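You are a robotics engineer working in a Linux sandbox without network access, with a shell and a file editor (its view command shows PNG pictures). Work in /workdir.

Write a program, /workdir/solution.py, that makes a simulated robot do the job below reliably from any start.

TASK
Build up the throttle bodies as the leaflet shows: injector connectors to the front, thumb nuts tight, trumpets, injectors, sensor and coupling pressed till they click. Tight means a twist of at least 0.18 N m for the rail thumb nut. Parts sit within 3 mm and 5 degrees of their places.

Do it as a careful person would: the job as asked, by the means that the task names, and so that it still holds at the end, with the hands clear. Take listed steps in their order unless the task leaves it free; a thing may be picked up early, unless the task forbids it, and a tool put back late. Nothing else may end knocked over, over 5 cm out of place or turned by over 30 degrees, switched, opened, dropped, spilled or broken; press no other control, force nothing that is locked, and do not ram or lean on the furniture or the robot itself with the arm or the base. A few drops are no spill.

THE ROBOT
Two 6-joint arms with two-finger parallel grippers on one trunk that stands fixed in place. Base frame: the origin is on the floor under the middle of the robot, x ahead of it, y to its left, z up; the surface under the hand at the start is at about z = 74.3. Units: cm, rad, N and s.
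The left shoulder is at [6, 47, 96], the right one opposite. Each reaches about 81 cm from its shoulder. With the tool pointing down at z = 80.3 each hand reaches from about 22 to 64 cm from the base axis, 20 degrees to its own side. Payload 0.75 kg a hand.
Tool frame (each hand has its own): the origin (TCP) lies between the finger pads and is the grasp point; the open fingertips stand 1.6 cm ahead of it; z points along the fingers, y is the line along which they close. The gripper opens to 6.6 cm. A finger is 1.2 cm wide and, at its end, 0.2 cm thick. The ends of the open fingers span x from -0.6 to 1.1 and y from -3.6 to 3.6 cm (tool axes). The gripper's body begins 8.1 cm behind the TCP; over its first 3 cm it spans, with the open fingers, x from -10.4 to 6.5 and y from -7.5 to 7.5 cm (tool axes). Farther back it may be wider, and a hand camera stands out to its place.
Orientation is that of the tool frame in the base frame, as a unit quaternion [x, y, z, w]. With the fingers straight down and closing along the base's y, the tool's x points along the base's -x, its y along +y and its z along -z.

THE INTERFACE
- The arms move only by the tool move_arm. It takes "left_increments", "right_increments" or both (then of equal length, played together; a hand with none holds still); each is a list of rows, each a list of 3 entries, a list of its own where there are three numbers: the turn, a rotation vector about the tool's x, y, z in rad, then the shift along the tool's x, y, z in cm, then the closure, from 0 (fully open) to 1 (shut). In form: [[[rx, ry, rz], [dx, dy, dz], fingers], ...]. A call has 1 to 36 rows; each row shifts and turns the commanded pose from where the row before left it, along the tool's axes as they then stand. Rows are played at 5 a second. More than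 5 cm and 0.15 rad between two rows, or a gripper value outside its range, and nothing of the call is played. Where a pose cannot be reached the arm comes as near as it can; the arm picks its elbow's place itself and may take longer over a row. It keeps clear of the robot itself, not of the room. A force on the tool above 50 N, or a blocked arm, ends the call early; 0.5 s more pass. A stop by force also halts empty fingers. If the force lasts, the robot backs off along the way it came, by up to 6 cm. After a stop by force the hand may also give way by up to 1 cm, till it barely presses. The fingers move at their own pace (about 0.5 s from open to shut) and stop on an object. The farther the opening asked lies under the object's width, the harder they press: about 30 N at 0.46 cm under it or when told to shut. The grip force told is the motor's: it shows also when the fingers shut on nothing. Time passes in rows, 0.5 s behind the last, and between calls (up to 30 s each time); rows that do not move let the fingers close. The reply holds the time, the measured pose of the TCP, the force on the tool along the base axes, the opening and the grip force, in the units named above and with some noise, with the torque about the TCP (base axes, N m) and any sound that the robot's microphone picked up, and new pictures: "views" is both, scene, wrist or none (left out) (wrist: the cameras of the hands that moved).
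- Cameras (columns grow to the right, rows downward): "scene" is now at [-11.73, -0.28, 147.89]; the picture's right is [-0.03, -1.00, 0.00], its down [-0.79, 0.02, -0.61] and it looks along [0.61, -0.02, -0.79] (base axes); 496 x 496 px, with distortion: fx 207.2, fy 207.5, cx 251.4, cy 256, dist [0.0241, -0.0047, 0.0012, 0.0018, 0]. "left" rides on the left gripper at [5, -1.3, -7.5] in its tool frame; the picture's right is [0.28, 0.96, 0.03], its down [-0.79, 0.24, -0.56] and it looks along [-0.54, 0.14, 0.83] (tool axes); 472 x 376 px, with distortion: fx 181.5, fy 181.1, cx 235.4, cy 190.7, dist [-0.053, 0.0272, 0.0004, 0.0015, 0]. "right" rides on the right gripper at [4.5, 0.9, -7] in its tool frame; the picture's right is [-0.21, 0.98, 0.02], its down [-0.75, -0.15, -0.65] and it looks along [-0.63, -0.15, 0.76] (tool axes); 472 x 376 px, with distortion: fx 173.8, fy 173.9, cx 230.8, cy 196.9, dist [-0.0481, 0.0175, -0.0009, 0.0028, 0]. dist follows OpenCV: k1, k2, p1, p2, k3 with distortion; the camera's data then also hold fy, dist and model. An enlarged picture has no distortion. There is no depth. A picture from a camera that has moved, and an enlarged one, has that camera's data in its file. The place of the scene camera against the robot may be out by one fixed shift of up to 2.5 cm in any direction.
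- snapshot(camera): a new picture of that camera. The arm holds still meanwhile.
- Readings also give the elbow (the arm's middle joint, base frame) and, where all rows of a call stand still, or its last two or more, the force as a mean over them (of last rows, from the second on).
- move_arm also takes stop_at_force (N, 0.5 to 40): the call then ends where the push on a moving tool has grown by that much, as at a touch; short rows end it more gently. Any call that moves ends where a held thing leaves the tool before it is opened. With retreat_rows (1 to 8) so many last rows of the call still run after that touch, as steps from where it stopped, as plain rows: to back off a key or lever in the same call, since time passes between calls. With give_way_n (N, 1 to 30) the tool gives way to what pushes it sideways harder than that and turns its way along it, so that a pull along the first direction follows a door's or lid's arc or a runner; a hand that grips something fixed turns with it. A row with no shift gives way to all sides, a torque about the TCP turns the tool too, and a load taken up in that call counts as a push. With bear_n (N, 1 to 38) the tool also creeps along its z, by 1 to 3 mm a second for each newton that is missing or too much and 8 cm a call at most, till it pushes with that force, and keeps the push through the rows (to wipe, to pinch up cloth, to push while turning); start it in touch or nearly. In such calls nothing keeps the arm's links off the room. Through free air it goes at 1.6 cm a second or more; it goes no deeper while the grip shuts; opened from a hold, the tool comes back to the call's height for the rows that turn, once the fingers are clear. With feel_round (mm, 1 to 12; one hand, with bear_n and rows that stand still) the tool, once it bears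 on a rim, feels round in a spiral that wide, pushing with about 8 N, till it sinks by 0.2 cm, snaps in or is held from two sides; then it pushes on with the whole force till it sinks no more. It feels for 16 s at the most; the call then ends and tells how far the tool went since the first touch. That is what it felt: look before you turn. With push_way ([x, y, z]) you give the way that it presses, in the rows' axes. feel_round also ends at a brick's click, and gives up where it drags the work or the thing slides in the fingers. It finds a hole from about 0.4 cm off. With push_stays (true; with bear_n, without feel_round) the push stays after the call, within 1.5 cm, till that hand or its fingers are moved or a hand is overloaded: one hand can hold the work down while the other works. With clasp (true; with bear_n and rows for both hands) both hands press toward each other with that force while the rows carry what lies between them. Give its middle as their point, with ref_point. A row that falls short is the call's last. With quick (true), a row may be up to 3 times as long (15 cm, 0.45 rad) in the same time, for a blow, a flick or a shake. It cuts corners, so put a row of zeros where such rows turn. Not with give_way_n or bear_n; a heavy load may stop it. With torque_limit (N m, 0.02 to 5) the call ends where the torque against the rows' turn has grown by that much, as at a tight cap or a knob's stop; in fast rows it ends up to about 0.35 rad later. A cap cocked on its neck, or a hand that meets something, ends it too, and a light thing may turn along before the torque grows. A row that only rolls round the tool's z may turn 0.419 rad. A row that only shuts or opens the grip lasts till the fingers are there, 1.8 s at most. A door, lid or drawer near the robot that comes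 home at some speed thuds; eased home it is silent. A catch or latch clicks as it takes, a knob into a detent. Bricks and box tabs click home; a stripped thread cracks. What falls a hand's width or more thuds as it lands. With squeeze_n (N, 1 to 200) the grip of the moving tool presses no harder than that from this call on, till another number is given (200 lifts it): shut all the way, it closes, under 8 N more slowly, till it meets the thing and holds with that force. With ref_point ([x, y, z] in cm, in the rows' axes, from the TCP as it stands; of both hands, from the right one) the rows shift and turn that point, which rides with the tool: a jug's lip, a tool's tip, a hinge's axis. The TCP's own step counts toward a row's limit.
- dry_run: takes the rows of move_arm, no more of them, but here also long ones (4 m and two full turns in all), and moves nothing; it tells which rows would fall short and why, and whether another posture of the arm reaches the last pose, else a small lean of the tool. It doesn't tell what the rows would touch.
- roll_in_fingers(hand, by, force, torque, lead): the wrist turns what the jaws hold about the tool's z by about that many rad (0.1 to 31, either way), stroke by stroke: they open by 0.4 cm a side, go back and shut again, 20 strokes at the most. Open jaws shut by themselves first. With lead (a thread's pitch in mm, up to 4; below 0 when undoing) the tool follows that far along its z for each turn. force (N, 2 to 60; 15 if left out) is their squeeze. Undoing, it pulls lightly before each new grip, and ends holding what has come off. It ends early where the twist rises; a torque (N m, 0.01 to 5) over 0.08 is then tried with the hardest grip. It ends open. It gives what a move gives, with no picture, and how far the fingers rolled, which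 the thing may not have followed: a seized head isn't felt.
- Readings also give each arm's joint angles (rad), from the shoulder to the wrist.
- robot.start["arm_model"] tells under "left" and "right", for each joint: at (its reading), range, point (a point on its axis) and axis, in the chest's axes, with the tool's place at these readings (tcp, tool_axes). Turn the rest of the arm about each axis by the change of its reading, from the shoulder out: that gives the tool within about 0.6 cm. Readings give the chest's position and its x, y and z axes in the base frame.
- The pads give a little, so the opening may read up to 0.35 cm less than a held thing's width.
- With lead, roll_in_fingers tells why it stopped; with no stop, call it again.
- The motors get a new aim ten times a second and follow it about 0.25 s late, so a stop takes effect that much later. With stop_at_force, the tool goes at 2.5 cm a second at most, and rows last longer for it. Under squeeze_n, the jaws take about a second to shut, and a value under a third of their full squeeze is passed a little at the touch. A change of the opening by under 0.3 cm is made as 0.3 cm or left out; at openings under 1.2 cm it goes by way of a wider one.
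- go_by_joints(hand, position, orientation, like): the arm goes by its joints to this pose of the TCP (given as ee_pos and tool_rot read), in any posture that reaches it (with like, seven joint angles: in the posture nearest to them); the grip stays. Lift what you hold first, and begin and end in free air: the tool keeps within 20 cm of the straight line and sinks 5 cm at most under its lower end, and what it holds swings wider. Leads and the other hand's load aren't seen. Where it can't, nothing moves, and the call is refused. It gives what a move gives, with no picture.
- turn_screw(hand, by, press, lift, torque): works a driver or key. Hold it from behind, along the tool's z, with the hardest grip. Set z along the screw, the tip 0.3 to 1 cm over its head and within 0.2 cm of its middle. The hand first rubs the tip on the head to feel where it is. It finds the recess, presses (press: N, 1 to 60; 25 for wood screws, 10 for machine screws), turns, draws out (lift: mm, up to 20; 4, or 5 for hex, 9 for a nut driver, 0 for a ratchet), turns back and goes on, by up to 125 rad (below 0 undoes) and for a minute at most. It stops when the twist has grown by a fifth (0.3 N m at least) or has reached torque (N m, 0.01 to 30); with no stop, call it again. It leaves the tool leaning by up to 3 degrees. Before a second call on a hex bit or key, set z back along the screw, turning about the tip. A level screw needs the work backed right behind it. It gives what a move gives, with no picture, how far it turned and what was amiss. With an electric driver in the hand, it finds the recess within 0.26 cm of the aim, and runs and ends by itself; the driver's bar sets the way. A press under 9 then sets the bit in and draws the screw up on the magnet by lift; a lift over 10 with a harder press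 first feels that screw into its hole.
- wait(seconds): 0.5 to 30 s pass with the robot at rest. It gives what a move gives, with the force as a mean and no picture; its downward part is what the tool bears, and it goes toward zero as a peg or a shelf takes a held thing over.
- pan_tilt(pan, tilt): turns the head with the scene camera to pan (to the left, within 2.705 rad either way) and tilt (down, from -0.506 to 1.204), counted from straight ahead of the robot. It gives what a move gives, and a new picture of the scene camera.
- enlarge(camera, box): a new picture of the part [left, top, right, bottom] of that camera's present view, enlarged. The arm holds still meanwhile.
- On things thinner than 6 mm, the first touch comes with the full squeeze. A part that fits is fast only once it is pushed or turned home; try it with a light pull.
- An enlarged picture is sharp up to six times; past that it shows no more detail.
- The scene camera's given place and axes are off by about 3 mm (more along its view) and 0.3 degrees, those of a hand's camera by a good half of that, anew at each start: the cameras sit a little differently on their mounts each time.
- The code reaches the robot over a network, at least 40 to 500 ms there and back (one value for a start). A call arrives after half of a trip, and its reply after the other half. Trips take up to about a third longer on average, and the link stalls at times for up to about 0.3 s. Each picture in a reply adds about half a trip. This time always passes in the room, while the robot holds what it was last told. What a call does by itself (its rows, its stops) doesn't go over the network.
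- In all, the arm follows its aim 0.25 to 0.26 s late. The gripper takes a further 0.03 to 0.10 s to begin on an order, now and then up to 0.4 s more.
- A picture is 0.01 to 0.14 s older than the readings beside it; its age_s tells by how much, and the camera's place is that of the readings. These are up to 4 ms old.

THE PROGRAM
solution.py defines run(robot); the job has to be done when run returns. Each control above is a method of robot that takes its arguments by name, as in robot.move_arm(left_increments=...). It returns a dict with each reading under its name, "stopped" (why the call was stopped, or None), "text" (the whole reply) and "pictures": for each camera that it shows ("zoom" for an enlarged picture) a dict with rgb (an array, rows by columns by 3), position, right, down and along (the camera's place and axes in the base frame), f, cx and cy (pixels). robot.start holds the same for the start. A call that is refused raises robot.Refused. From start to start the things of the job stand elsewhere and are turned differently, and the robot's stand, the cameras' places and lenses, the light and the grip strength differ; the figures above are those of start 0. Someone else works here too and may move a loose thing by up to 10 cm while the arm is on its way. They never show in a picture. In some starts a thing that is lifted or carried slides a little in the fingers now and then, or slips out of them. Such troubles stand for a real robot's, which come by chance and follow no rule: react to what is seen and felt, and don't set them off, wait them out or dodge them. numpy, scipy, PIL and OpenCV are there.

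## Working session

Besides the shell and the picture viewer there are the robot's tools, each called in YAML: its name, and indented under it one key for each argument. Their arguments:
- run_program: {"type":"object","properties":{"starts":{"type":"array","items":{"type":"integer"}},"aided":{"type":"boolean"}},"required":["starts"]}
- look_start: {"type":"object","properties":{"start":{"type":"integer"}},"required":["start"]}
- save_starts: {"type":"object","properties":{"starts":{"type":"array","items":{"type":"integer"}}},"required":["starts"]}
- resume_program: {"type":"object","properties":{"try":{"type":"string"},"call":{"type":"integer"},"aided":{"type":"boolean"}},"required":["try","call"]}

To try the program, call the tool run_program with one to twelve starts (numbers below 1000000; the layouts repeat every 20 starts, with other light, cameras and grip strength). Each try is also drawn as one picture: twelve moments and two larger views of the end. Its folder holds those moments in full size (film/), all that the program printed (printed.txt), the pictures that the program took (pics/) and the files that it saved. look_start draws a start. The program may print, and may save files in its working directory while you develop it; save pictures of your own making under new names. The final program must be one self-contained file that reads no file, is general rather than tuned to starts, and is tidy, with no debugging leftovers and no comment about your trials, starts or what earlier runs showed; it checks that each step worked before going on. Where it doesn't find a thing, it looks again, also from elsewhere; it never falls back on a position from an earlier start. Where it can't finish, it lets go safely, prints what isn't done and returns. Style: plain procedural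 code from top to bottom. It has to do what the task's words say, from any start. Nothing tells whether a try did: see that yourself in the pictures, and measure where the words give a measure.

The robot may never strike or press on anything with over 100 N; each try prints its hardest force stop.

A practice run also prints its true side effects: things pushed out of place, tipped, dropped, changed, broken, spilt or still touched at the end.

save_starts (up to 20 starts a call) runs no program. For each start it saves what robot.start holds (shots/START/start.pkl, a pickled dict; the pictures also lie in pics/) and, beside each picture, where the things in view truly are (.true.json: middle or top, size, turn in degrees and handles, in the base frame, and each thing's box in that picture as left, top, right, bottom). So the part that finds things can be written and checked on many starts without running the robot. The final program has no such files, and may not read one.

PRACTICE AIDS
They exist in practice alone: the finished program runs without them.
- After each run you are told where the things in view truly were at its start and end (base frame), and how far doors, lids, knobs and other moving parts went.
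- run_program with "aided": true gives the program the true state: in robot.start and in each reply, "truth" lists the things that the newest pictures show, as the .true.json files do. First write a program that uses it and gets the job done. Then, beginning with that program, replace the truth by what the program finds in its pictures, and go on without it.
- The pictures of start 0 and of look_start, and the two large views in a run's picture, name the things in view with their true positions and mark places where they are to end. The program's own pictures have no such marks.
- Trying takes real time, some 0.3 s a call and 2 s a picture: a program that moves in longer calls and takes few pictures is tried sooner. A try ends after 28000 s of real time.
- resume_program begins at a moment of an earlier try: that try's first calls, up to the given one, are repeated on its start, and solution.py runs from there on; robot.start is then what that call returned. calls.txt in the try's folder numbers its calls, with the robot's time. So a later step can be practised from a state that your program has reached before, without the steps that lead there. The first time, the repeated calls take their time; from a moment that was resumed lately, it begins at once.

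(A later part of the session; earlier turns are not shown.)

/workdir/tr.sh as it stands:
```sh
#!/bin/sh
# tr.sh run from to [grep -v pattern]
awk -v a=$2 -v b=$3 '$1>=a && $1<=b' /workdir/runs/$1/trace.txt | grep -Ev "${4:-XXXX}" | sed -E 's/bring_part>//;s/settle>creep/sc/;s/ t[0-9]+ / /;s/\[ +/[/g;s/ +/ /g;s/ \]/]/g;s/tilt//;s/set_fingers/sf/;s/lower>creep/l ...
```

```bash
cd /workdir; ./tr.sh 078_start375 433 641 | head -230
```

```text
433 SEE inspect r rail [-0.06 -0.06 0.06 -0.64 -1.2 0.48] q 0.74
433 SITS rail [0.08 -3.09 6.38] [-0.7 -1.2] 0.5
433 MARK 4
435 survey>park>travel r - p[55.11 4.78 24.56] [-0.4 0.4] yaw-113.0 F[0 -1 3] gap5.51 g0.1 T-0.02 
438 SEE bank_in s bank [0.99 -0.18 -0.01 -0. -0. 0.39] q 0.66
439 pick>grip>travel l - p[-31.82 14.95 5.46] [-0.1 -0.1] yaw-123.1 F[1 -1 3] gap4.49 g0.0 T0.03 
440 SEE see_loose l nut [-0.45 0.24 -0.14 -0.11 0.21 -0.01] q 0.75
441 grip>sc l - p[-31.87 14.55 3.25] [-0.4 -1.2] yaw-123.1 F[0 -1 2] gap3.81 g0.0 T0.02 
442 grip>sc l - p[-31.91 14.6 1.36] [-0.6 -1.3] yaw-123.1 F[-2 0 3] gap3.81 g0.1 T0.07 
443 grip>sc l - p[-31.85 14.84 0.28] [-0.2 -0.7] yaw-123.1 F[2 -1 2] gap3.81 g0.1 T0.0 
444 pick>grip>sf l - p[-31.93 14.89 0.28] [-0.1 -0.7] yaw-123.2 F[-1 0 4] gap2.24 g33.0 T0.0 
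445 pick>creep l nut p[-31.97 14.73 2.53] [0.2 0.] yaw86.8 F[2 -1 -5] gap2.24 g33.0 T0.0 
446 SEE see_load l nut [0.13 0.21 -0.03 0.09 0.85 0.02] q 0.75
447 insert>line_up>travel l nut p[-10.83 -3.2 11.75] [-1.3 -0.4] yaw60.2 F[1 -2 3] gap2.24 g33.2 T0.01 
448 SEE see_bank l bank [-0.02 0.02 -0.03 -0.21 0.1 0.11] q 0.58
448 SEE see_bank l bank [-0.89 -0.48 -0.03 -0.21 0.1 0.11] q 0.58
448 SEE see_bank l bank [-0.02 -0.98 -0.02 -0.22 0.09 0.11] q 0.58
448 SEE see_bank l bank [0.84 -0.48 -0.02 -0.22 0.09 0.1] q 0.58
448 SEE see_bank l bank [0.84 0.52 -0.02 -0.21 0.09 0.1] q 0.58
448 SEE see_bank l bank [-0.02 1.02 -0.03 -0.2 0.1 0.11] q 0.58
448 SEE see_bank l bank [-0.89 0.52 -0.03 -0.21 0.1 0.11] q 0.58
449 SEE see_load l nut [-0.03 0. -0.03 -0.38 -0.04 0.01] q 0.64
450 dab>sc l nut p[-10.81 -3.11 10.24] [-0.6 -0.8] yaw60.1 F[1 -1 2] gap2.24 g32.9 T-0.06 
451 dab>lo l nut p[-10.79 -3.32 9.76] [-0.4 -0.2] yaw59.7 F[-1 2 4] gap2.24 g33.2 T-0.01 
452 dab>lo l nut p[-10.83 -3.16 9.31] [-0.3 -0.] yaw59.7 F[-2 4 2] gap2.24 g32.5 T0.04 
453 dab>lo l nut p[-10.7 -3.12 8.97] [-0.6 0.1] yaw60.0 F[-1 3 2] gap2.24 g32.6 T-0.03 
454 dab>lo l nut p[-10.73 -3.13 8.81] [-0.2 -0.] yaw60.3 F[-3 5 6] gap2.24 g34.0 T-0.01 
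455 dab>lo l nut p[-10.73 -3.13 8.81] [-0.3 -0.] yaw60.2 F[-3 5 10] gap2.24 g32.9 T0.07 
456 insert>dab>relax l nut p[-10.74 -3.14 8.81] [-0.2 -0.] yaw60.3 F[2 0 3] gap2.24 g32.8 T0.01 
457 SEE see_load l nut [0.02 0.02 0.02 1.15 0.65 -0.04] q 0.6
458 insert>draw_off>relax l nut p[-10.77 -3.13 8.83] [0.9 0.6] yaw60.3 F[2 -1 2] gap2.24 g33.1 T0.01 
459 insert>draw_off>sf l - p[-10.53 -3.22 9.28] [0. 0.3] yaw-149.9 F[1 -1 -1] gap3.77 g0.1 T0.04 
460 insert>draw_off>creep l - p[-10.66 -3.37 12.75] [1.6 0.7] yaw-149.8 F[1 -2 -5] gap3.77 g0.1 T0.0 
461 inspect>hover>travel l - p[-10.9 -3.39 13.48] [1.4 1.6] yaw-157.0 F[0 -1 3] gap5.47 g0.1 T-0.01 
462 SEE see_bank l bank [-0.03 -0.02 -0.02 -0.29 -0.05 -0.04] q 0.7
463 SEE inspect l nut [-0.03 -0. -0.91 0.49 -0.82 -0.22] q 0.6
463 SITS nut [-10.76 -3.12 8.87] [1.4 -0.3] 60.1
464 tighten l - p[-10.55 -3.32 12.34] [0.9 1.4] yaw-13.1 F[-1 0 3] gap3.77 g0.1 T0.0 
465 tighten>sc l - p[-10.37 -3.22 11.48] [0.9 1.4] yaw-12.8 F[0 -1 3] gap3.77 g0.1 T0.0 
466 tighten>sc l - p[-10.59 -3.29 8.83] [-0.6 0.5] yaw-13.1 F[-2 5 2] gap3.77 g0.1 T0.0 
467 tighten>sc l - p[-10.52 -3.19 8.82] [-0.4 0.3] yaw-13.4 F[-1 1 2] gap3.77 g0.1 T0.05 
468 tighten>sf l - p[-10.53 -3.26 8.8] [-0.4 0.6] yaw-13.8 F[-2 2 3] gap2.28 g33.4 T-0.05 
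469 tighten>roll_wrist l - p[-10.75 -2.87 8.71] [-0.5 0.5] yaw78.1 F[-2 2 1] gap2.28 g32.4 T0.06 
470 tighten>sf l - p[-10.77 -2.83 8.71] [-0.5 0.6] yaw77.8 F[-2 3 2] gap3.77 g0.0 T0.06 
471 tighten>roll_wrist l - p[-10.61 -3.09 8.68] [-0.8 0.7] yaw-13.8 F[-2 4 1] gap3.77 g0.1 T-0.06 
472 tighten>sf l - p[-10.57 -3.18 8.67] [-0.7 0.5] yaw-13.4 F[-2 4 2] gap2.28 g32.8 T-0.02 
473 EVENT move_arm {'stopped in row 21 (left hand)': 'the torque grew by the amount asked; the commanded pose is now the measured one'} stop
473 tighten>roll_wrist l - p[-10.76 -2.84 8.6] [-0.5 0.5] yaw78.6 F[-1 1 4] gap2.28 g32.9 T0.01 
474 tighten>roll_wrist l - p[-10.75 -2.85 8.61] [-0.5 0.4] yaw75.9 F[-2 4 -1] gap2.28 g33.1 T0.0 
475 tighten>roll_wrist l - p[-10.73 -2.85 8.61] [-0.5 0.5] yaw73.1 F[-2 3 -4] gap2.28 g32.8 T0.05 
476 tighten>roll_wrist l - p[-10.72 -2.86 8.61] [-0.5 0.4] yaw70.3 F[-2 3 -4] gap2.28 g33.2 T-0.03 
477 tighten>roll_wrist l - p[-10.71 -2.85 8.61] [-0.5 0.5] yaw67.3 F[-2 3 -1] gap2.24 g33.3 T0.05 
478 tighten>roll_wrist l - p[-10.7 -2.86 8.61] [-0.5 0.4] yaw64.5 F[-2 4 -1] gap2.28 g32.7 T0.02 
479 tighten>roll_wrist l - p[-10.69 -2.87 8.61] [-0.5 0.4] yaw61.5 F[-1 3 -2] gap2.24 g33.2 T0.02 
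480 tighten>roll_wrist l - p[-10.67 -2.87 8.61] [-0.5 0.5] yaw59.0 F[-1 2 -2] gap2.24 g32.9 T0.0 
481 tighten>roll_wrist l - p[-10.66 -2.87 8.62] [-0.5 0.5] yaw56.0 F[-1 2 -2] gap2.24 g33.1 T-0.01 
482 tighten>roll_wrist l - p[-10.65 -2.88 8.62] [-0.5 0.5] yaw53.3 F[-1 2 -3] gap2.24 g33.2 T0.04 
483 tighten>roll_wrist l - p[-10.64 -2.89 8.62] [-0.5 0.5] yaw50.4 F[-1 2 -4] gap2.24 g32.7 T0.01 
484 tighten>roll_wrist l - p[-10.62 -2.9 8.62] [-0.5 0.5] yaw47.5 F[-1 2 -5] gap2.24 g32.9 T0.04 
485 tighten>roll_wrist l - p[-10.61 -2.91 8.61] [-0.5 0.5] yaw44.7 F[0 2 -4] gap2.24 g32.6 T0.02 
486 tighten>roll_wrist l - p[-10.62 -2.9 8.62] [-0.5 0.5] yaw46.6 F[-2 4 -3] gap2.24 g32.8 T-0.01 
487 tighten>sf l - p[-10.62 -2.9 8.62] [-0.5 0.5] yaw46.6 F[-2 4 -1] gap3.84 g0.1 T-0.02 
488 tighten>roll_wrist l - p[-10.53 -3.27 8.61] [-0.5 0.3] yaw-13.4 F[0 1 0] gap3.84 g0.1 T-0.05 
489 tighten>sf l - p[-10.53 -3.23 8.62] [-0.5 0.4] yaw-13.4 F[-2 3 0] gap2.24 g33.1 T0.01 
490 EVENT move_arm {'stopped in row 9 (left hand)': 'the torque grew by the amount asked; the commanded pose is now the measured one'} stopp
490 tighten>roll_wrist l - p[-11.04 -3.4 8.6] [-0.5 -0.1] yaw-130.3 F[-3 4 -1] gap2.24 g33.1 T-0.12 
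491 tighten>roll_wrist l - p[-11.05 -3.4 8.6] [-0.5 -0.1] yaw-131.6 F[-2 3 0] gap2.24 g32.9 T0.06 
492 tighten>roll_wrist l - p[-11.06 -3.39 8.6] [-0.5 -0.1] yaw-134.6 F[-2 2 0] gap2.24 g32.9 T0.02 
493 tighten>roll_wrist l - p[-11.07 -3.37 8.6] [-0.5 -0.] yaw-137.5 F[-2 3 0] gap2.24 g32.2 T0.06 
494 tighten>roll_wrist l - p[-11.08 -3.36 8.6] [-0.5 -0.1] yaw-140.3 F[-2 3 0] gap2.24 g32.5 T0.06 
495 tighten>roll_wrist l - p[-11.09 -3.35 8.6] [-0.5 -0.1] yaw-143.2 F[-2 3 0] gap2.24 g33.6 T0.07 
496 tighten>roll_wrist l - p[-11.1 -3.34 8.6] [-0.5 -0.1] yaw-146.1 F[-2 3 0] gap2.24 g33.3 T0.06 
497 tighten>roll_wrist l - p[-11.11 -3.33 8.59] [-0.5 -0.1] yaw-149.1 F[-2 3 0] gap2.24 g32.7 T0.04 
498 tighten>roll_wrist l - p[-11.11 -3.31 8.59] [-0.5 -0.] yaw-151.9 F[-2 3 0] gap2.24 g33.0 T0.03 
499 tighten>roll_wrist l - p[-11.12 -3.3 8.59] [-0.5 -0.] yaw-154.9 F[-2 4 0] gap2.24 g33.1 T0.05 
500 tighten>roll_wrist l - p[-11.13 -3.28 8.59] [-0.5 -0.] yaw-157.7 F[-2 3 0] gap2.24 g32.9 T0.04 
501 tighten>roll_wrist l - p[-11.13 -3.27 8.59] [-0.5 -0.1] yaw-160.5 F[-2 4 0] gap2.24 g32.8 T0.06 
502 tighten>roll_wrist l - p[-11.14 -3.26 8.59] [-0.5 -0.] yaw-163.3 F[-2 3 0] gap2.24 g33.2 T0.03 
503 tighten>roll_wrist l - p[-11.14 -3.26 8.59] [-0.5 -0.1] yaw-161.6 F[-2 4 0] gap2.24 g32.7 T-0.06 
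504 tighten>sf l - p[-11.2 -3.29 8.63] [-0.7 -0.1] yaw-161.6 F[-2 4 -2] gap3.84 g0.1 T-0.02 
505 tighten>roll_wrist l - p[-10.52 -3.18 8.62] [-0.4 0.] yaw-12.5 F[1 -2 0] gap3.84 g0.1 T0.0 
506 tighten>sf l - p[-10.53 -3.21 8.62] [-0.5 -0.] yaw-12.5 F[0 0 0] gap2.24 g32.4 T-0.02 
507 EVENT move_arm {'stopped in row 4 (left hand)': 'the torque grew by the amount asked; the commanded pose is now the measured one'} stopp
507 tighten>roll_wrist l - p[-10.62 -3.39 8.62] [-0.5 -0.1] yaw-45.7 F[-3 4 -1] gap2.24 g33.3 T-0.04 
508 tighten>roll_wrist l - p[-10.62 -3.4 8.62] [-0.5 -0.1] yaw-47.4 F[-3 4 0] gap2.24 g33.1 T0.07 
509 tighten>roll_wrist l - p[-10.63 -3.4 8.62] [-0.5 -0.1] yaw-50.2 F[-3 4 0] gap2.24 g32.8 T0.09 
510 tighten>roll_wrist l - p[-10.65 -3.41 8.62] [-0.5 -0.1] yaw-53.2 F[-3 4 0] gap2.24 g32.9 T0.09 
511 tighten>roll_wrist l - p[-10.66 -3.42 8.62] [-0.5 -0.1] yaw-55.7 F[-3 4 0] gap2.24 g32.8 T0.12 
512 tighten>roll_wrist l - p[-10.68 -3.43 8.62] [-0.5 -0.1] yaw-58.6 F[-3 5 0] gap2.24 g32.8 T0.08 
513 tighten>roll_wrist l - p[-10.69 -3.44 8.62] [-0.5 -0.1] yaw-61.1 F[-2 1 0] gap2.24 g32.4 T0.2 
514 tighten>roll_wrist l - p[-10.71 -3.44 8.62] [-0.5 -0.1] yaw-64.1 F[-2 2 0] gap2.24 g33.4 T0.25 
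515 tighten>roll_wrist l - p[-10.72 -3.45 8.62] [-0.5 -0.1] yaw-66.3 F[-3 5 0] gap2.24 g33.2 T0.33 
516 tighten>roll_wrist l - p[-10.73 -3.46 8.62] [-0.5 -0.1] yaw-69.4 F[-2 2 0] gap2.24 g32.3 T0.33 
517 tighten>roll_wrist l - p[-10.75 -3.46 8.62] [-0.5 -0.1] yaw-72.1 F[-3 5 0] gap2.24 g33.2 T0.31 
518 tighten>roll_wrist l - p[-10.77 -3.47 8.62] [-0.5 -0.1] yaw-75.2 F[-3 5 0] gap2.24 g32.8 T0.28 
519 tighten>roll_wrist l - p[-10.79 -3.47 8.62] [-0.5 -0.1] yaw-78.2 F[-2 2 0] gap2.24 g33.4 T0.26 
520 tighten>roll_wrist l - p[-10.79 -3.47 8.62] [-0.5 -0.1] yaw-77.8 F[-3 4 0] gap2.24 g33.1 T-0.13 
521 tighten>sf l - p[-10.79 -3.47 8.62] [-0.5 -0.1] yaw-77.8 F[-2 5 -1] gap3.84 g0.2 T0.01 
522 tighten>roll_wrist l - p[-10.49 -3.2 8.62] [-0.4 -0.1] yaw-11.9 F[0 0 0] gap3.84 g0.1 T-0.03 
523 tighten>sf l - p[-10.5 -3.21 8.62] [-0.4 -0.1] yaw-11.9 F[-1 1 0] gap2.24 g33.2 T-0.01 
524 EVENT move_arm {'stopped in row 5 (left hand)': 'the torque grew by the amount asked; the commanded pose is now the measured one'} stopp
524 tighten>roll_wrist l - p[-10.71 -3.47 8.61] [-0.5 -0.2] yaw-65.6 F[-2 3 0] gap2.24 g33.1 T-0.16 
525 tighten>roll_wrist l - p[-10.72 -3.48 8.61] [-0.5 -0.2] yaw-67.4 F[-2 4 0] gap2.24 g33.3 T0.1 
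526 tighten>roll_wrist l - p[-10.74 -3.48 8.61] [-0.5 -0.2] yaw-69.9 F[-2 4 0] gap2.24 g33.2 T0.11 
527 tighten>roll_wrist l - p[-10.75 -3.49 8.61] [-0.5 -0.2] yaw-73.3 F[-3 4 0] gap2.24 g33.3 T0.03 
528 tighten>roll_wrist l - p[-10.78 -3.49 8.61] [-0.5 -0.2] yaw-76.2 F[-2 4 0] gap2.24 g33.2 T0.05 
529 tighten>roll_wrist l - p[-10.79 -3.49 8.61] [-0.5 -0.2] yaw-79.0 F[-2 4 0] gap2.24 g33.4 T0.02 
530 tighten>roll_wrist l - p[-10.81 -3.5 8.61] [-0.5 -0.2] yaw-81.9 F[-2 4 0] gap2.24 g33.0 T0.06 
531 tighten>roll_wrist l - p[-10.82 -3.5 8.61] [-0.5 -0.2] yaw-84.4 F[-3 5 0] gap2.24 g33.0 T0.12 
532 tighten>roll_wrist l - p[-10.84 -3.5 8.61] [-0.5 -0.2] yaw-86.9 F[-2 4 0] gap2.24 g32.7 T0.16 
533 tighten>roll_wrist l - p[-10.86 -3.5 8.61] [-0.5 -0.2] yaw-89.9 F[-2 4 0] gap2.24 g32.7 T0.16 
534 tighten>roll_wrist l - p[-10.89 -3.5 8.61] [-0.6 -0.2] yaw-93.0 F[-2 4 0] gap2.24 g32.9 T0.14 
535 tighten>roll_wrist l - p[-10.9 -3.5 8.61] [-0.5 -0.2] yaw-95.9 F[-2 4 0] gap2.24 g33.7 T0.13 
536 tighten>roll_wrist l - p[-10.92 -3.5 8.61] [-0.6 -0.2] yaw-98.6 F[-2 4 0] gap2.24 g33.3 T0.15 
537 tighten>roll_wrist l - p[-10.91 -3.5 8.62] [-0.2 -0.4] yaw-97.5 F[1 -1 0] gap2.24 g33.0 T-0.1 
538 tighten>sf l - p[-10.91 -3.49 8.61] [-0.5 -0.2] yaw-96.9 F[1 -1 0] gap3.74 g0.1 T-0.01 
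539 tighten>roll_wrist l - p[-10.51 -3.24 8.6] [-0.3 -0.2] yaw-12.9 F[0 1 0] gap3.74 g0.0 T-0.02 
540 tighten>sf l - p[-10.51 -3.22 8.61] [-0.3 -0.1] yaw-12.8 F[-1 1 0] gap2.24 g33.3 T-0.04 
541 EVENT move_arm {'stopped in row 4 (left hand)': 'the torque grew by the amount asked; the commanded pose is now the measured one'} stopp
541 tighten>roll_wrist l - p[-10.57 -3.37 8.61] [-0.4 -0.2] yaw-36.9 F[-1 2 -1] gap2.24 g33.0 T-0.03 
542 tighten>roll_wrist l - p[-10.58 -3.38 8.61] [-0.4 -0.2] yaw-38.6 F[-2 3 0] gap2.24 g32.6 T-0.02 
543 tighten>roll_wrist l - p[-10.59 -3.39 8.61] [-0.4 -0.2] yaw-41.5 F[-3 3 0] gap2.24 g32.8 T0.06 
544 tighten>roll_wrist l - p[-10.6 -3.4 8.61] [-0.4 -0.2] yaw-44.3 F[-3 4 0] gap2.24 g32.7 T0.05 
545 tighten>roll_wrist l - p[-10.61 -3.4 8.61] [-0.4 -0.2] yaw-46.8 F[-2 5 0] gap2.24 g33.1 T0.15 
546 tighten>roll_wrist l - p[-10.62 -3.42 8.61] [-0.4 -0.2] yaw-49.7 F[-3 4 0] gap2.24 g33.3 T0.13 
547 tighten>roll_wrist l - p[-10.63 -3.43 8.61] [-0.4 -0.2] yaw-52.6 F[-3 4 0] gap2.24 g32.8 T0.18 
548 tighten>roll_wrist l - p[-10.65 -3.43 8.61] [-0.4 -0.2] yaw-55.3 F[-3 5 0] gap2.24 g32.8 T0.18 
549 tighten>roll_wrist l - p[-10.67 -3.44 8.61] [-0.4 -0.2] yaw-57.8 F[-3 4 0] gap2.24 g33.5 T0.18 
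550 tighten>roll_wrist l - p[-10.68 -3.46 8.61] [-0.4 -0.2] yaw-60.9 F[-3 5 0] gap2.24 g33.2 T0.28 
551 tighten>roll_wrist l - p[-10.69 -3.47 8.61] [-0.4 -0.3] yaw-63.7 F[-2 4 0] gap2.24 g33.3 T0.26 
552 tighten>roll_wrist l - p[-10.72 -3.47 8.61] [-0.4 -0.2] yaw-66.5 F[-3 4 0] gap2.24 g32.5 T0.27 
553 tighten>roll_wrist l - p[-10.73 -3.48 8.61] [-0.5 -0.2] yaw-69.1 F[-3 5 0] gap2.24 g33.1 T0.29 
554 tighten>roll_wrist l - p[-10.73 -3.48 8.61] [-0.4 -0.2] yaw-68.9 F[-3 4 0] gap2.24 g33.0 T-0.11 
555 tighten>sf l - p[-10.73 -3.48 8.61] [-0.4 -0.2] yaw-68.7 F[-2 4 -1] gap3.84 g0.0 T0.03 
556 tighten>roll_wrist l - p[-10.5 -3.28 8.6] [-0.3 -0.3] yaw-12.5 F[-1 1 -1] gap3.84 g0.0 T-0.01 
557 tighten>sf l - p[-10.5 -3.25 8.61] [-0.3 -0.2] yaw-12.2 F[-1 1 0] gap2.24 g33.4 T-0.04 
558 EVENT move_arm {'stopped in row 3 (left hand)': 'the torque grew by the amount asked; the commanded pose is now the measured one'} stopp
558 tighten>roll_wrist l - p[-10.51 -3.3 8.62] [0. -0.5] yaw-19.7 F[-1 3 0] gap2.24 g33.2 T-0.04 
559 tighten>roll_wrist l - p[-10.51 -3.31 8.62] [0. -0.5] yaw-20.8 F[-3 4 0] gap2.24 g33.0 T0.0 
560 tighten>roll_wrist l - p[-10.51 -3.32 8.62] [0. -0.5] yaw-23.7 F[-1 1 0] gap2.24 g32.8 T0.04 
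561 tighten>roll_wrist l - p[-10.53 -3.34 8.62] [-0. -0.5] yaw-26.3 F[-2 4 0] gap2.24 g33.1 T0.03 
562 tighten>roll_wrist l - p[-10.54 -3.36 8.62] [-0. -0.5] yaw-29.1 F[-3 4 0] gap2.24 g32.9 T0.03 
563 tighten>roll_wrist l - p[-10.55 -3.38 8.62] [-0.3 -0.4] yaw-32.1 F[0 -1 0] gap2.24 g33.0 T0.03 
564 tighten>roll_wrist l - p[-10.56 -3.39 8.62] [-0.3 -0.4] yaw-35.1 F[-1 1 0] gap2.24 g33.2 T0.04 
565 tighten>roll_wrist l - p[-10.56 -3.41 8.62] [-0.3 -0.4] yaw-37.7 F[-1 1 0] gap2.24 g33.6 T0.03 
566 tighten>roll_wrist l - p[-10.58 -3.43 8.62] [-0.3 -0.4] yaw-40.9 F[-2 2 0] gap2.24 g33.3 T0.03 
567 tighten>roll_wrist l - p[-10.6 -3.44 8.61] [-0.3 -0.4] yaw-43.8 F[-2 2 0] gap2.24 g33.0 T0.03 
568 tighten>roll_wrist l - p[-10.61 -3.45 8.62] [-0.4 -0.4] yaw-46.7 F[-4 5 0] gap2.24 g32.8 T0.03 
569 tighten>roll_wrist l - p[-10.62 -3.46 8.61] [-0.3 -0.4] yaw-49.2 F[-3 4 0] gap2.24 g33.0 T0.04 
570 tighten>roll_wrist l - p[-10.63 -3.48 8.62] [-0.4 -0.4] yaw-52.1 F[-2 4 0] gap2.24 g32.7 T0.05 
571 tighten>roll_wrist l - p[-10.63 -3.47 8.62] [-0.3 -0.5] yaw-50.5 F[0 0 0] gap2.24 g33.4 T-0.08 
572 tighten>sf l - p[-10.62 -3.46 8.62] [-0.1 -0.5] yaw-50.5 F[-2 4 -1] gap3.77 g0.1 T0.0 
573 tighten>roll_wrist l - p[-10.44 -3.29 8.62] [0.1 -0.5] yaw-11.9 F[-1 1 0] gap3.77 g0.0 T-0.06 
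574 tighten>sf l - p[-10.44 -3.28 8.63] [0.1 -0.5] yaw-11.9 F[-1 1 0] gap2.24 g33.5 T-0.01 
575 EVENT move_arm {'stopped in row 5 (left hand)': 'the torque grew by the amount asked; the commanded pose is now the measured one'} stopp
575 tighten>roll_wrist l - p[-10.6 -3.53 8.62] [-0.4 -0.6] yaw-47.3 F[-1 3 0] gap2.24 g32.9 T-0.03 
576 tighten>roll_wrist l - p[-10.61 -3.53 8.62] [-0.4 -0.6] yaw-49.2 F[-2 3 0] gap2.24 g32.7 T0.03 
577 tighten>roll_wrist l - p[-10.62 -3.54 8.61] [-0.4 -0.5] yaw-52.0 F[-3 5 0] gap2.24 g33.4 T0.0 
578 tighten>roll_wrist l - p[-10.65 -3.55 8.6] [-0.4 -0.5] yaw-54.9 F[-3 4 0] gap2.24 g33.0 T0.02 
579 tighten>roll_wrist l - p[-10.66 -3.56 8.6] [-0.4 -0.5] yaw-57.8 F[-3 4 0] gap2.24 g33.6 T0.02 
580 tighten>roll_wrist l - p[-10.68 -3.57 8.6] [-0.4 -0.6] yaw-60.8 F[0 -1 1] gap2.24 g32.9 T0.0 
581 tighten>roll_wrist l - p[-10.7 -3.58 8.6] [-0.4 -0.6] yaw-63.7 F[-3 5 0] gap2.24 g32.8 T0.02 
582 tighten>roll_wrist l - p[-10.72 -3.59 8.6] [-0.4 -0.6] yaw-66.4 F[-3 5 0] gap2.24 g32.9 T0.04 
583 tighten>roll_wrist l - p[-10.73 -3.6 8.61] [-0.1 -0.7] yaw-69.6 F[0 -1 1] gap2.24 g33.2 T0.03 
584 tighten>roll_wrist l - p[-10.76 -3.6 8.61] [-0.4 -0.6] yaw-72.3 F[-2 2 0] gap2.24 g33.1 T0.03 
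585 tighten>roll_wrist l - p[-10.77 -3.61 8.61] [-0.2 -0.7] yaw-74.9 F[0 0 2] gap2.24 g32.9 T-0.02 
586 tighten>roll_wrist l - p[-10.8 -3.62 8.6] [-0.5 -0.5] yaw-77.5 F[-1 3 0] gap2.24 g33.0 T0.07 
587 tighten>roll_wrist l - p[-10.82 -3.61 8.6] [-0.5 -0.5] yaw-80.5 F[0 0 0] gap2.24 g32.4 T0.02 
588 tighten>roll_wrist l - p[-10.81 -3.61 8.6] [-0.5 -0.6] yaw-79.5 F[0 -1 1] gap2.24 g32.9 T-0.06 
589 tighten>sf l - p[-10.72 -3.53 8.6] [-0. -0.4] yaw-79.0 F[2 -4 2] gap3.84 g0.0 T0.04 
590 tighten>roll_wrist l - p[-10.43 -3.4 8.63] [-0.2 -0.6] yaw-12.4 F[-2 3 -1] gap3.84 g0.0 T-0.02 
591 tighten>sf l - p[-10.45 -3.37 8.64] [-0.2 -0.6] yaw-12.2 F[-2 2 0] gap2.24 g33.0 T-0.05 
592 EVENT move_arm {'stopped in row 4 (left hand)': 'the torque grew by the amount asked; the commanded pose is now the measured one'} stopp
592 tighten>roll_wrist l - p[-10.62 -3.64 8.61] [-0.3 -0.7] yaw-56.1 F[-1 2 -1] gap2.24 g33.4 T-0.13 
593 tighten>roll_wrist l - p[-10.64 -3.64 8.61] [-0.3 -0.7] yaw-58.2 F[-3 4 0] gap2.24 g32.9 T0.04 
594 tighten>roll_wrist l - p[-10.66 -3.65 8.61] [-0.4 -0.7] yaw-61.2 F[-3 4 0] gap2.24 g32.7 T0.03 
595 tighten>roll_wrist l - p[-10.67 -3.66 8.61] [-0.4 -0.7] yaw-63.7 F[-3 4 0] gap2.24 g32.5 T0.02 
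596 tighten>roll_wrist l - p[-10.7 -3.66 8.61] [-0.4 -0.7] yaw-66.5 F[-3 4 0] gap2.24 g33.1 T0.0 
597 tighten>roll_wrist l - p[-10.71 -3.68 8.61] [-0.4 -0.7] yaw-69.4 F[-2 5 0] gap2.24 g33.6 T0.02 
598 tighten>roll_wrist l - p[-10.73 -3.69 8.61] [-0.4 -0.7] yaw-72.2 F[-3 4 0] gap2.24 g33.1 T0.03 
599 tighten>roll_wrist l - p[-10.75 -3.7 8.61] [-0.4 -0.8] yaw-75.2 F[0 -1 0] gap2.24 g33.0 T0.01 
600 tighten>roll_wrist l - p[-10.77 -3.7 8.6] [-0.4 -0.8] yaw-78.2 F[-1 1 0] gap2.24 g33.5 T0.01 
601 tighten>roll_wrist l - p[-10.79 -3.7 8.6] [-0.4 -0.8] yaw-81.2 F[0 0 0] gap2.24 g32.5 T-0.01 
602 tighten>roll_wrist l - p[-10.81 -3.7 8.6] [-0.4 -0.7] yaw-84.0 F[-1 2 0] gap2.24 g32.7 T0.02 
603 tighten>roll_wrist l - p[-10.83 -3.7 8.6] [-0.5 -0.8] yaw-86.6 F[-1 1 1] gap2.28 g32.7 T-0.02 
604 tighten>roll_wrist l - p[-10.87 -3.72 8.62] [-0.5 -0.8] yaw-89.2 F[1 -3 6] gap2.28 g33.2 T0.04 
605 tighten>roll_wrist l - p[-10.86 -3.72 8.62] [-0.3 -0.9] yaw-88.1 F[0 0 2] gap2.28 g33.3 T-0.05 
606 tighten>sf l - p[-10.85 -3.73 8.63] [-0.5 -0.8] yaw-87.5 F[0 0 0] gap3.77 g0.1 T0.0 
607 tighten>roll_wrist l - p[-10.46 -3.54 8.64] [-0.3 -0.5] yaw-12.9 F[0 -1 0] gap3.77 g0.1 T-0.02 
608 tighten>sf l - p[-10.47 -3.49 8.65] [-0.3 -0.8] yaw-12.8 F[0 -1 0] gap2.28 g33.0 T-0.05 
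609 EVENT move_arm {'stopped in row 10 (left hand)': 'the torque grew by the amount asked; the commanded pose is now the measured one'} stop
609 tighten>roll_wrist l - p[-11.12 -3.71 8.64] [-0.8 -1.] yaw-125.2 F[-1 3 0] gap2.28 g32.9 T-0.05 
610 tighten>roll_wrist l - p[-11.13 -3.71 8.65] [-0.8 -1.] yaw-126.6 F[-2 4 0] gap2.28 g33.3 T0.05 
611 tighten>roll_wrist l - p[-11.15 -3.7 8.64] [-0.8 -1.] yaw-129.5 F[-2 4 0] gap2.28 g32.8 T0.04 
612 tighten>roll_wrist l - p[-11.16 -3.67 8.65] [-0.5 -1.1] yaw-132.4 F[-2 5 0] gap2.28 g33.1 T0.09 
613 tighten>roll_wrist l - p[-11.18 -3.66 8.65] [-0.5 -1.] yaw-135.1 F[-2 4 0] gap2.28 g32.9 T0.05 
614 tighten>roll_wrist l - p[-11.19 -3.64 8.65] [-0.5 -1.] yaw-138.1 F[-1 1 0] gap2.28 g32.5 T0.09 
615 tighten>roll_wrist l - p[-11.21 -3.63 8.65] [-0.6 -1.] yaw-140.9 F[-3 4 0] gap2.28 g32.8 T0.1 
616 tighten>roll_wrist l - p[-11.22 -3.61 8.64] [-0.5 -1.] yaw-143.7 F[0 -1 0] gap2.28 g33.1 T0.13 
617 tighten>roll_wrist l - p[-11.24 -3.6 8.64] [-0.6 -1.] yaw-146.3 F[0 -1 0] gap2.28 g33.2 T0.17 
618 tighten>roll_wrist l - p[-11.25 -3.57 8.64] [-0.6 -1.] yaw-149.6 F[0 -2 0] gap2.28 g33.2 T0.12 
619 tighten>roll_wrist l - p[-11.26 -3.56 8.64] [-0.6 -1.] yaw-152.4 F[-3 3 0] gap2.28 g33.1 T0.07 
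620 tighten>roll_wrist l - p[-11.26 -3.54 8.64] [-0.6 -1.] yaw-155.7 F[1 -2 0] gap2.28 g33.0 T0.07 
621 tighten>roll_wrist l - p[-11.28 -3.52 8.64] [-0.6 -0.9] yaw-158.4 F[2 -4 0] gap2.28 g32.5 T0.06 
622 tighten>roll_wrist l - p[-11.28 -3.53 8.65] [-0.6 -0.9] yaw-156.6 F[-1 2 0] gap2.28 g32.6 T-0.05 
623 tighten>sf l - p[-11.23 -3.59 8.65] [-0.5 -1.1] yaw-156.5 F[0 -1 0] gap3.77 g0.1 T-0.06 
624 tighten>roll_wrist l - p[-10.61 -3.56 8.67] [-0.4 -1.2] yaw-12.0 F[0 0 0] gap3.77 g0.1 T-0.05 
625 tighten>sf l - p[-10.63 -3.52 8.67] [-0.4 -1.1] yaw-11.9 F[-1 1 0] gap2.31 g33.2 T-0.03 
626 EVENT move_arm {'stopped in row 17 (left hand)': 'the torque grew by the amount asked; the commanded pose is now the measured one'} stop
626 tighten>roll_wrist l - p[-11.17 -3.31 8.65] [-0.8 -0.5] yaw145.0 F[-2 4 1] gap2.31 g32.7 T-0.06 
627 tighten>roll_wrist l - p[-11.16 -3.3 8.65] [-0.8 -0.5] yaw143.0 F[-3 5 0] gap2.31 g33.4 T0.05 
628 tighten>roll_wrist l - p[-11.15 -3.28 8.65] [-0.8 -0.5] yaw140.2 F[-3 4 0] gap2.31 g33.3 T0.0 
629 tighten>roll_wrist l - p[-11.15 -3.28 8.65] [-0.8 -0.5] yaw137.4 F[-3 4 0] gap2.31 g33.5 T0.03 
630 tighten>roll_wrist l - p[-11.14 -3.27 8.65] [-0.8 -0.6] yaw134.5 F[-3 4 0] gap2.31 g32.5 T0.03 
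631 tighten>roll_wrist l - p[-11.13 -3.26 8.65] [-0.8 -0.6] yaw131.7 F[-2 4 0] gap2.31 g33.1 T0.06 
632 tighten>roll_wrist l - p[-11.12 -3.25 8.65] [-0.8 -0.6] yaw128.8 F[-2 3 0] gap2.31 g32.9 T0.02 
633 tighten>roll_wrist l - p[-11.11 -3.24 8.65] [-0.8 -0.6] yaw126.0 F[-2 3 0] gap2.31 g33.0 T0.07 
634 tighten>roll_wrist l - p[-11.11 -3.24 8.65] [-0.9 -0.6] yaw123.7 F[-2 3 0] gap2.31 g32.8 T0.23 
635 tighten>roll_wrist l - p[-11.1 -3.23 8.65] [-0.9 -0.5] yaw121.3 F[-2 3 0] gap2.31 g33.2 T0.27 
636 tighten>roll_wrist l - p[-11.08 -3.21 8.65] [-0.8 -0.6] yaw118.1 F[0 -1 1] gap2.31 g32.8 T0.21 
637 tighten>roll_wrist l - p[-11.07 -3.2 8.65] [-0.9 -0.5] yaw115.7 F[-3 5 1] gap2.31 g32.8 T0.44 
638 tighten>roll_wrist l - p[-11.07 -3.21 8.65] [-0.9 -0.6] yaw115.6 F[-2 5 1] gap2.31 g33.6 T-0.08 
639 tighten>sf l - p[-11.18 -3.19 8.62] [-0.8 -1.] yaw115.7 F[-2 5 1] gap3.77 g0.0 T0.0 
640 tighten>glide l - p[-10.76 -2.99 13.71] [1.2 -0.4] yaw116.4 F[0 -1 -4] gap3.81 g0.0 T-0.03 
641 MARK 5
```

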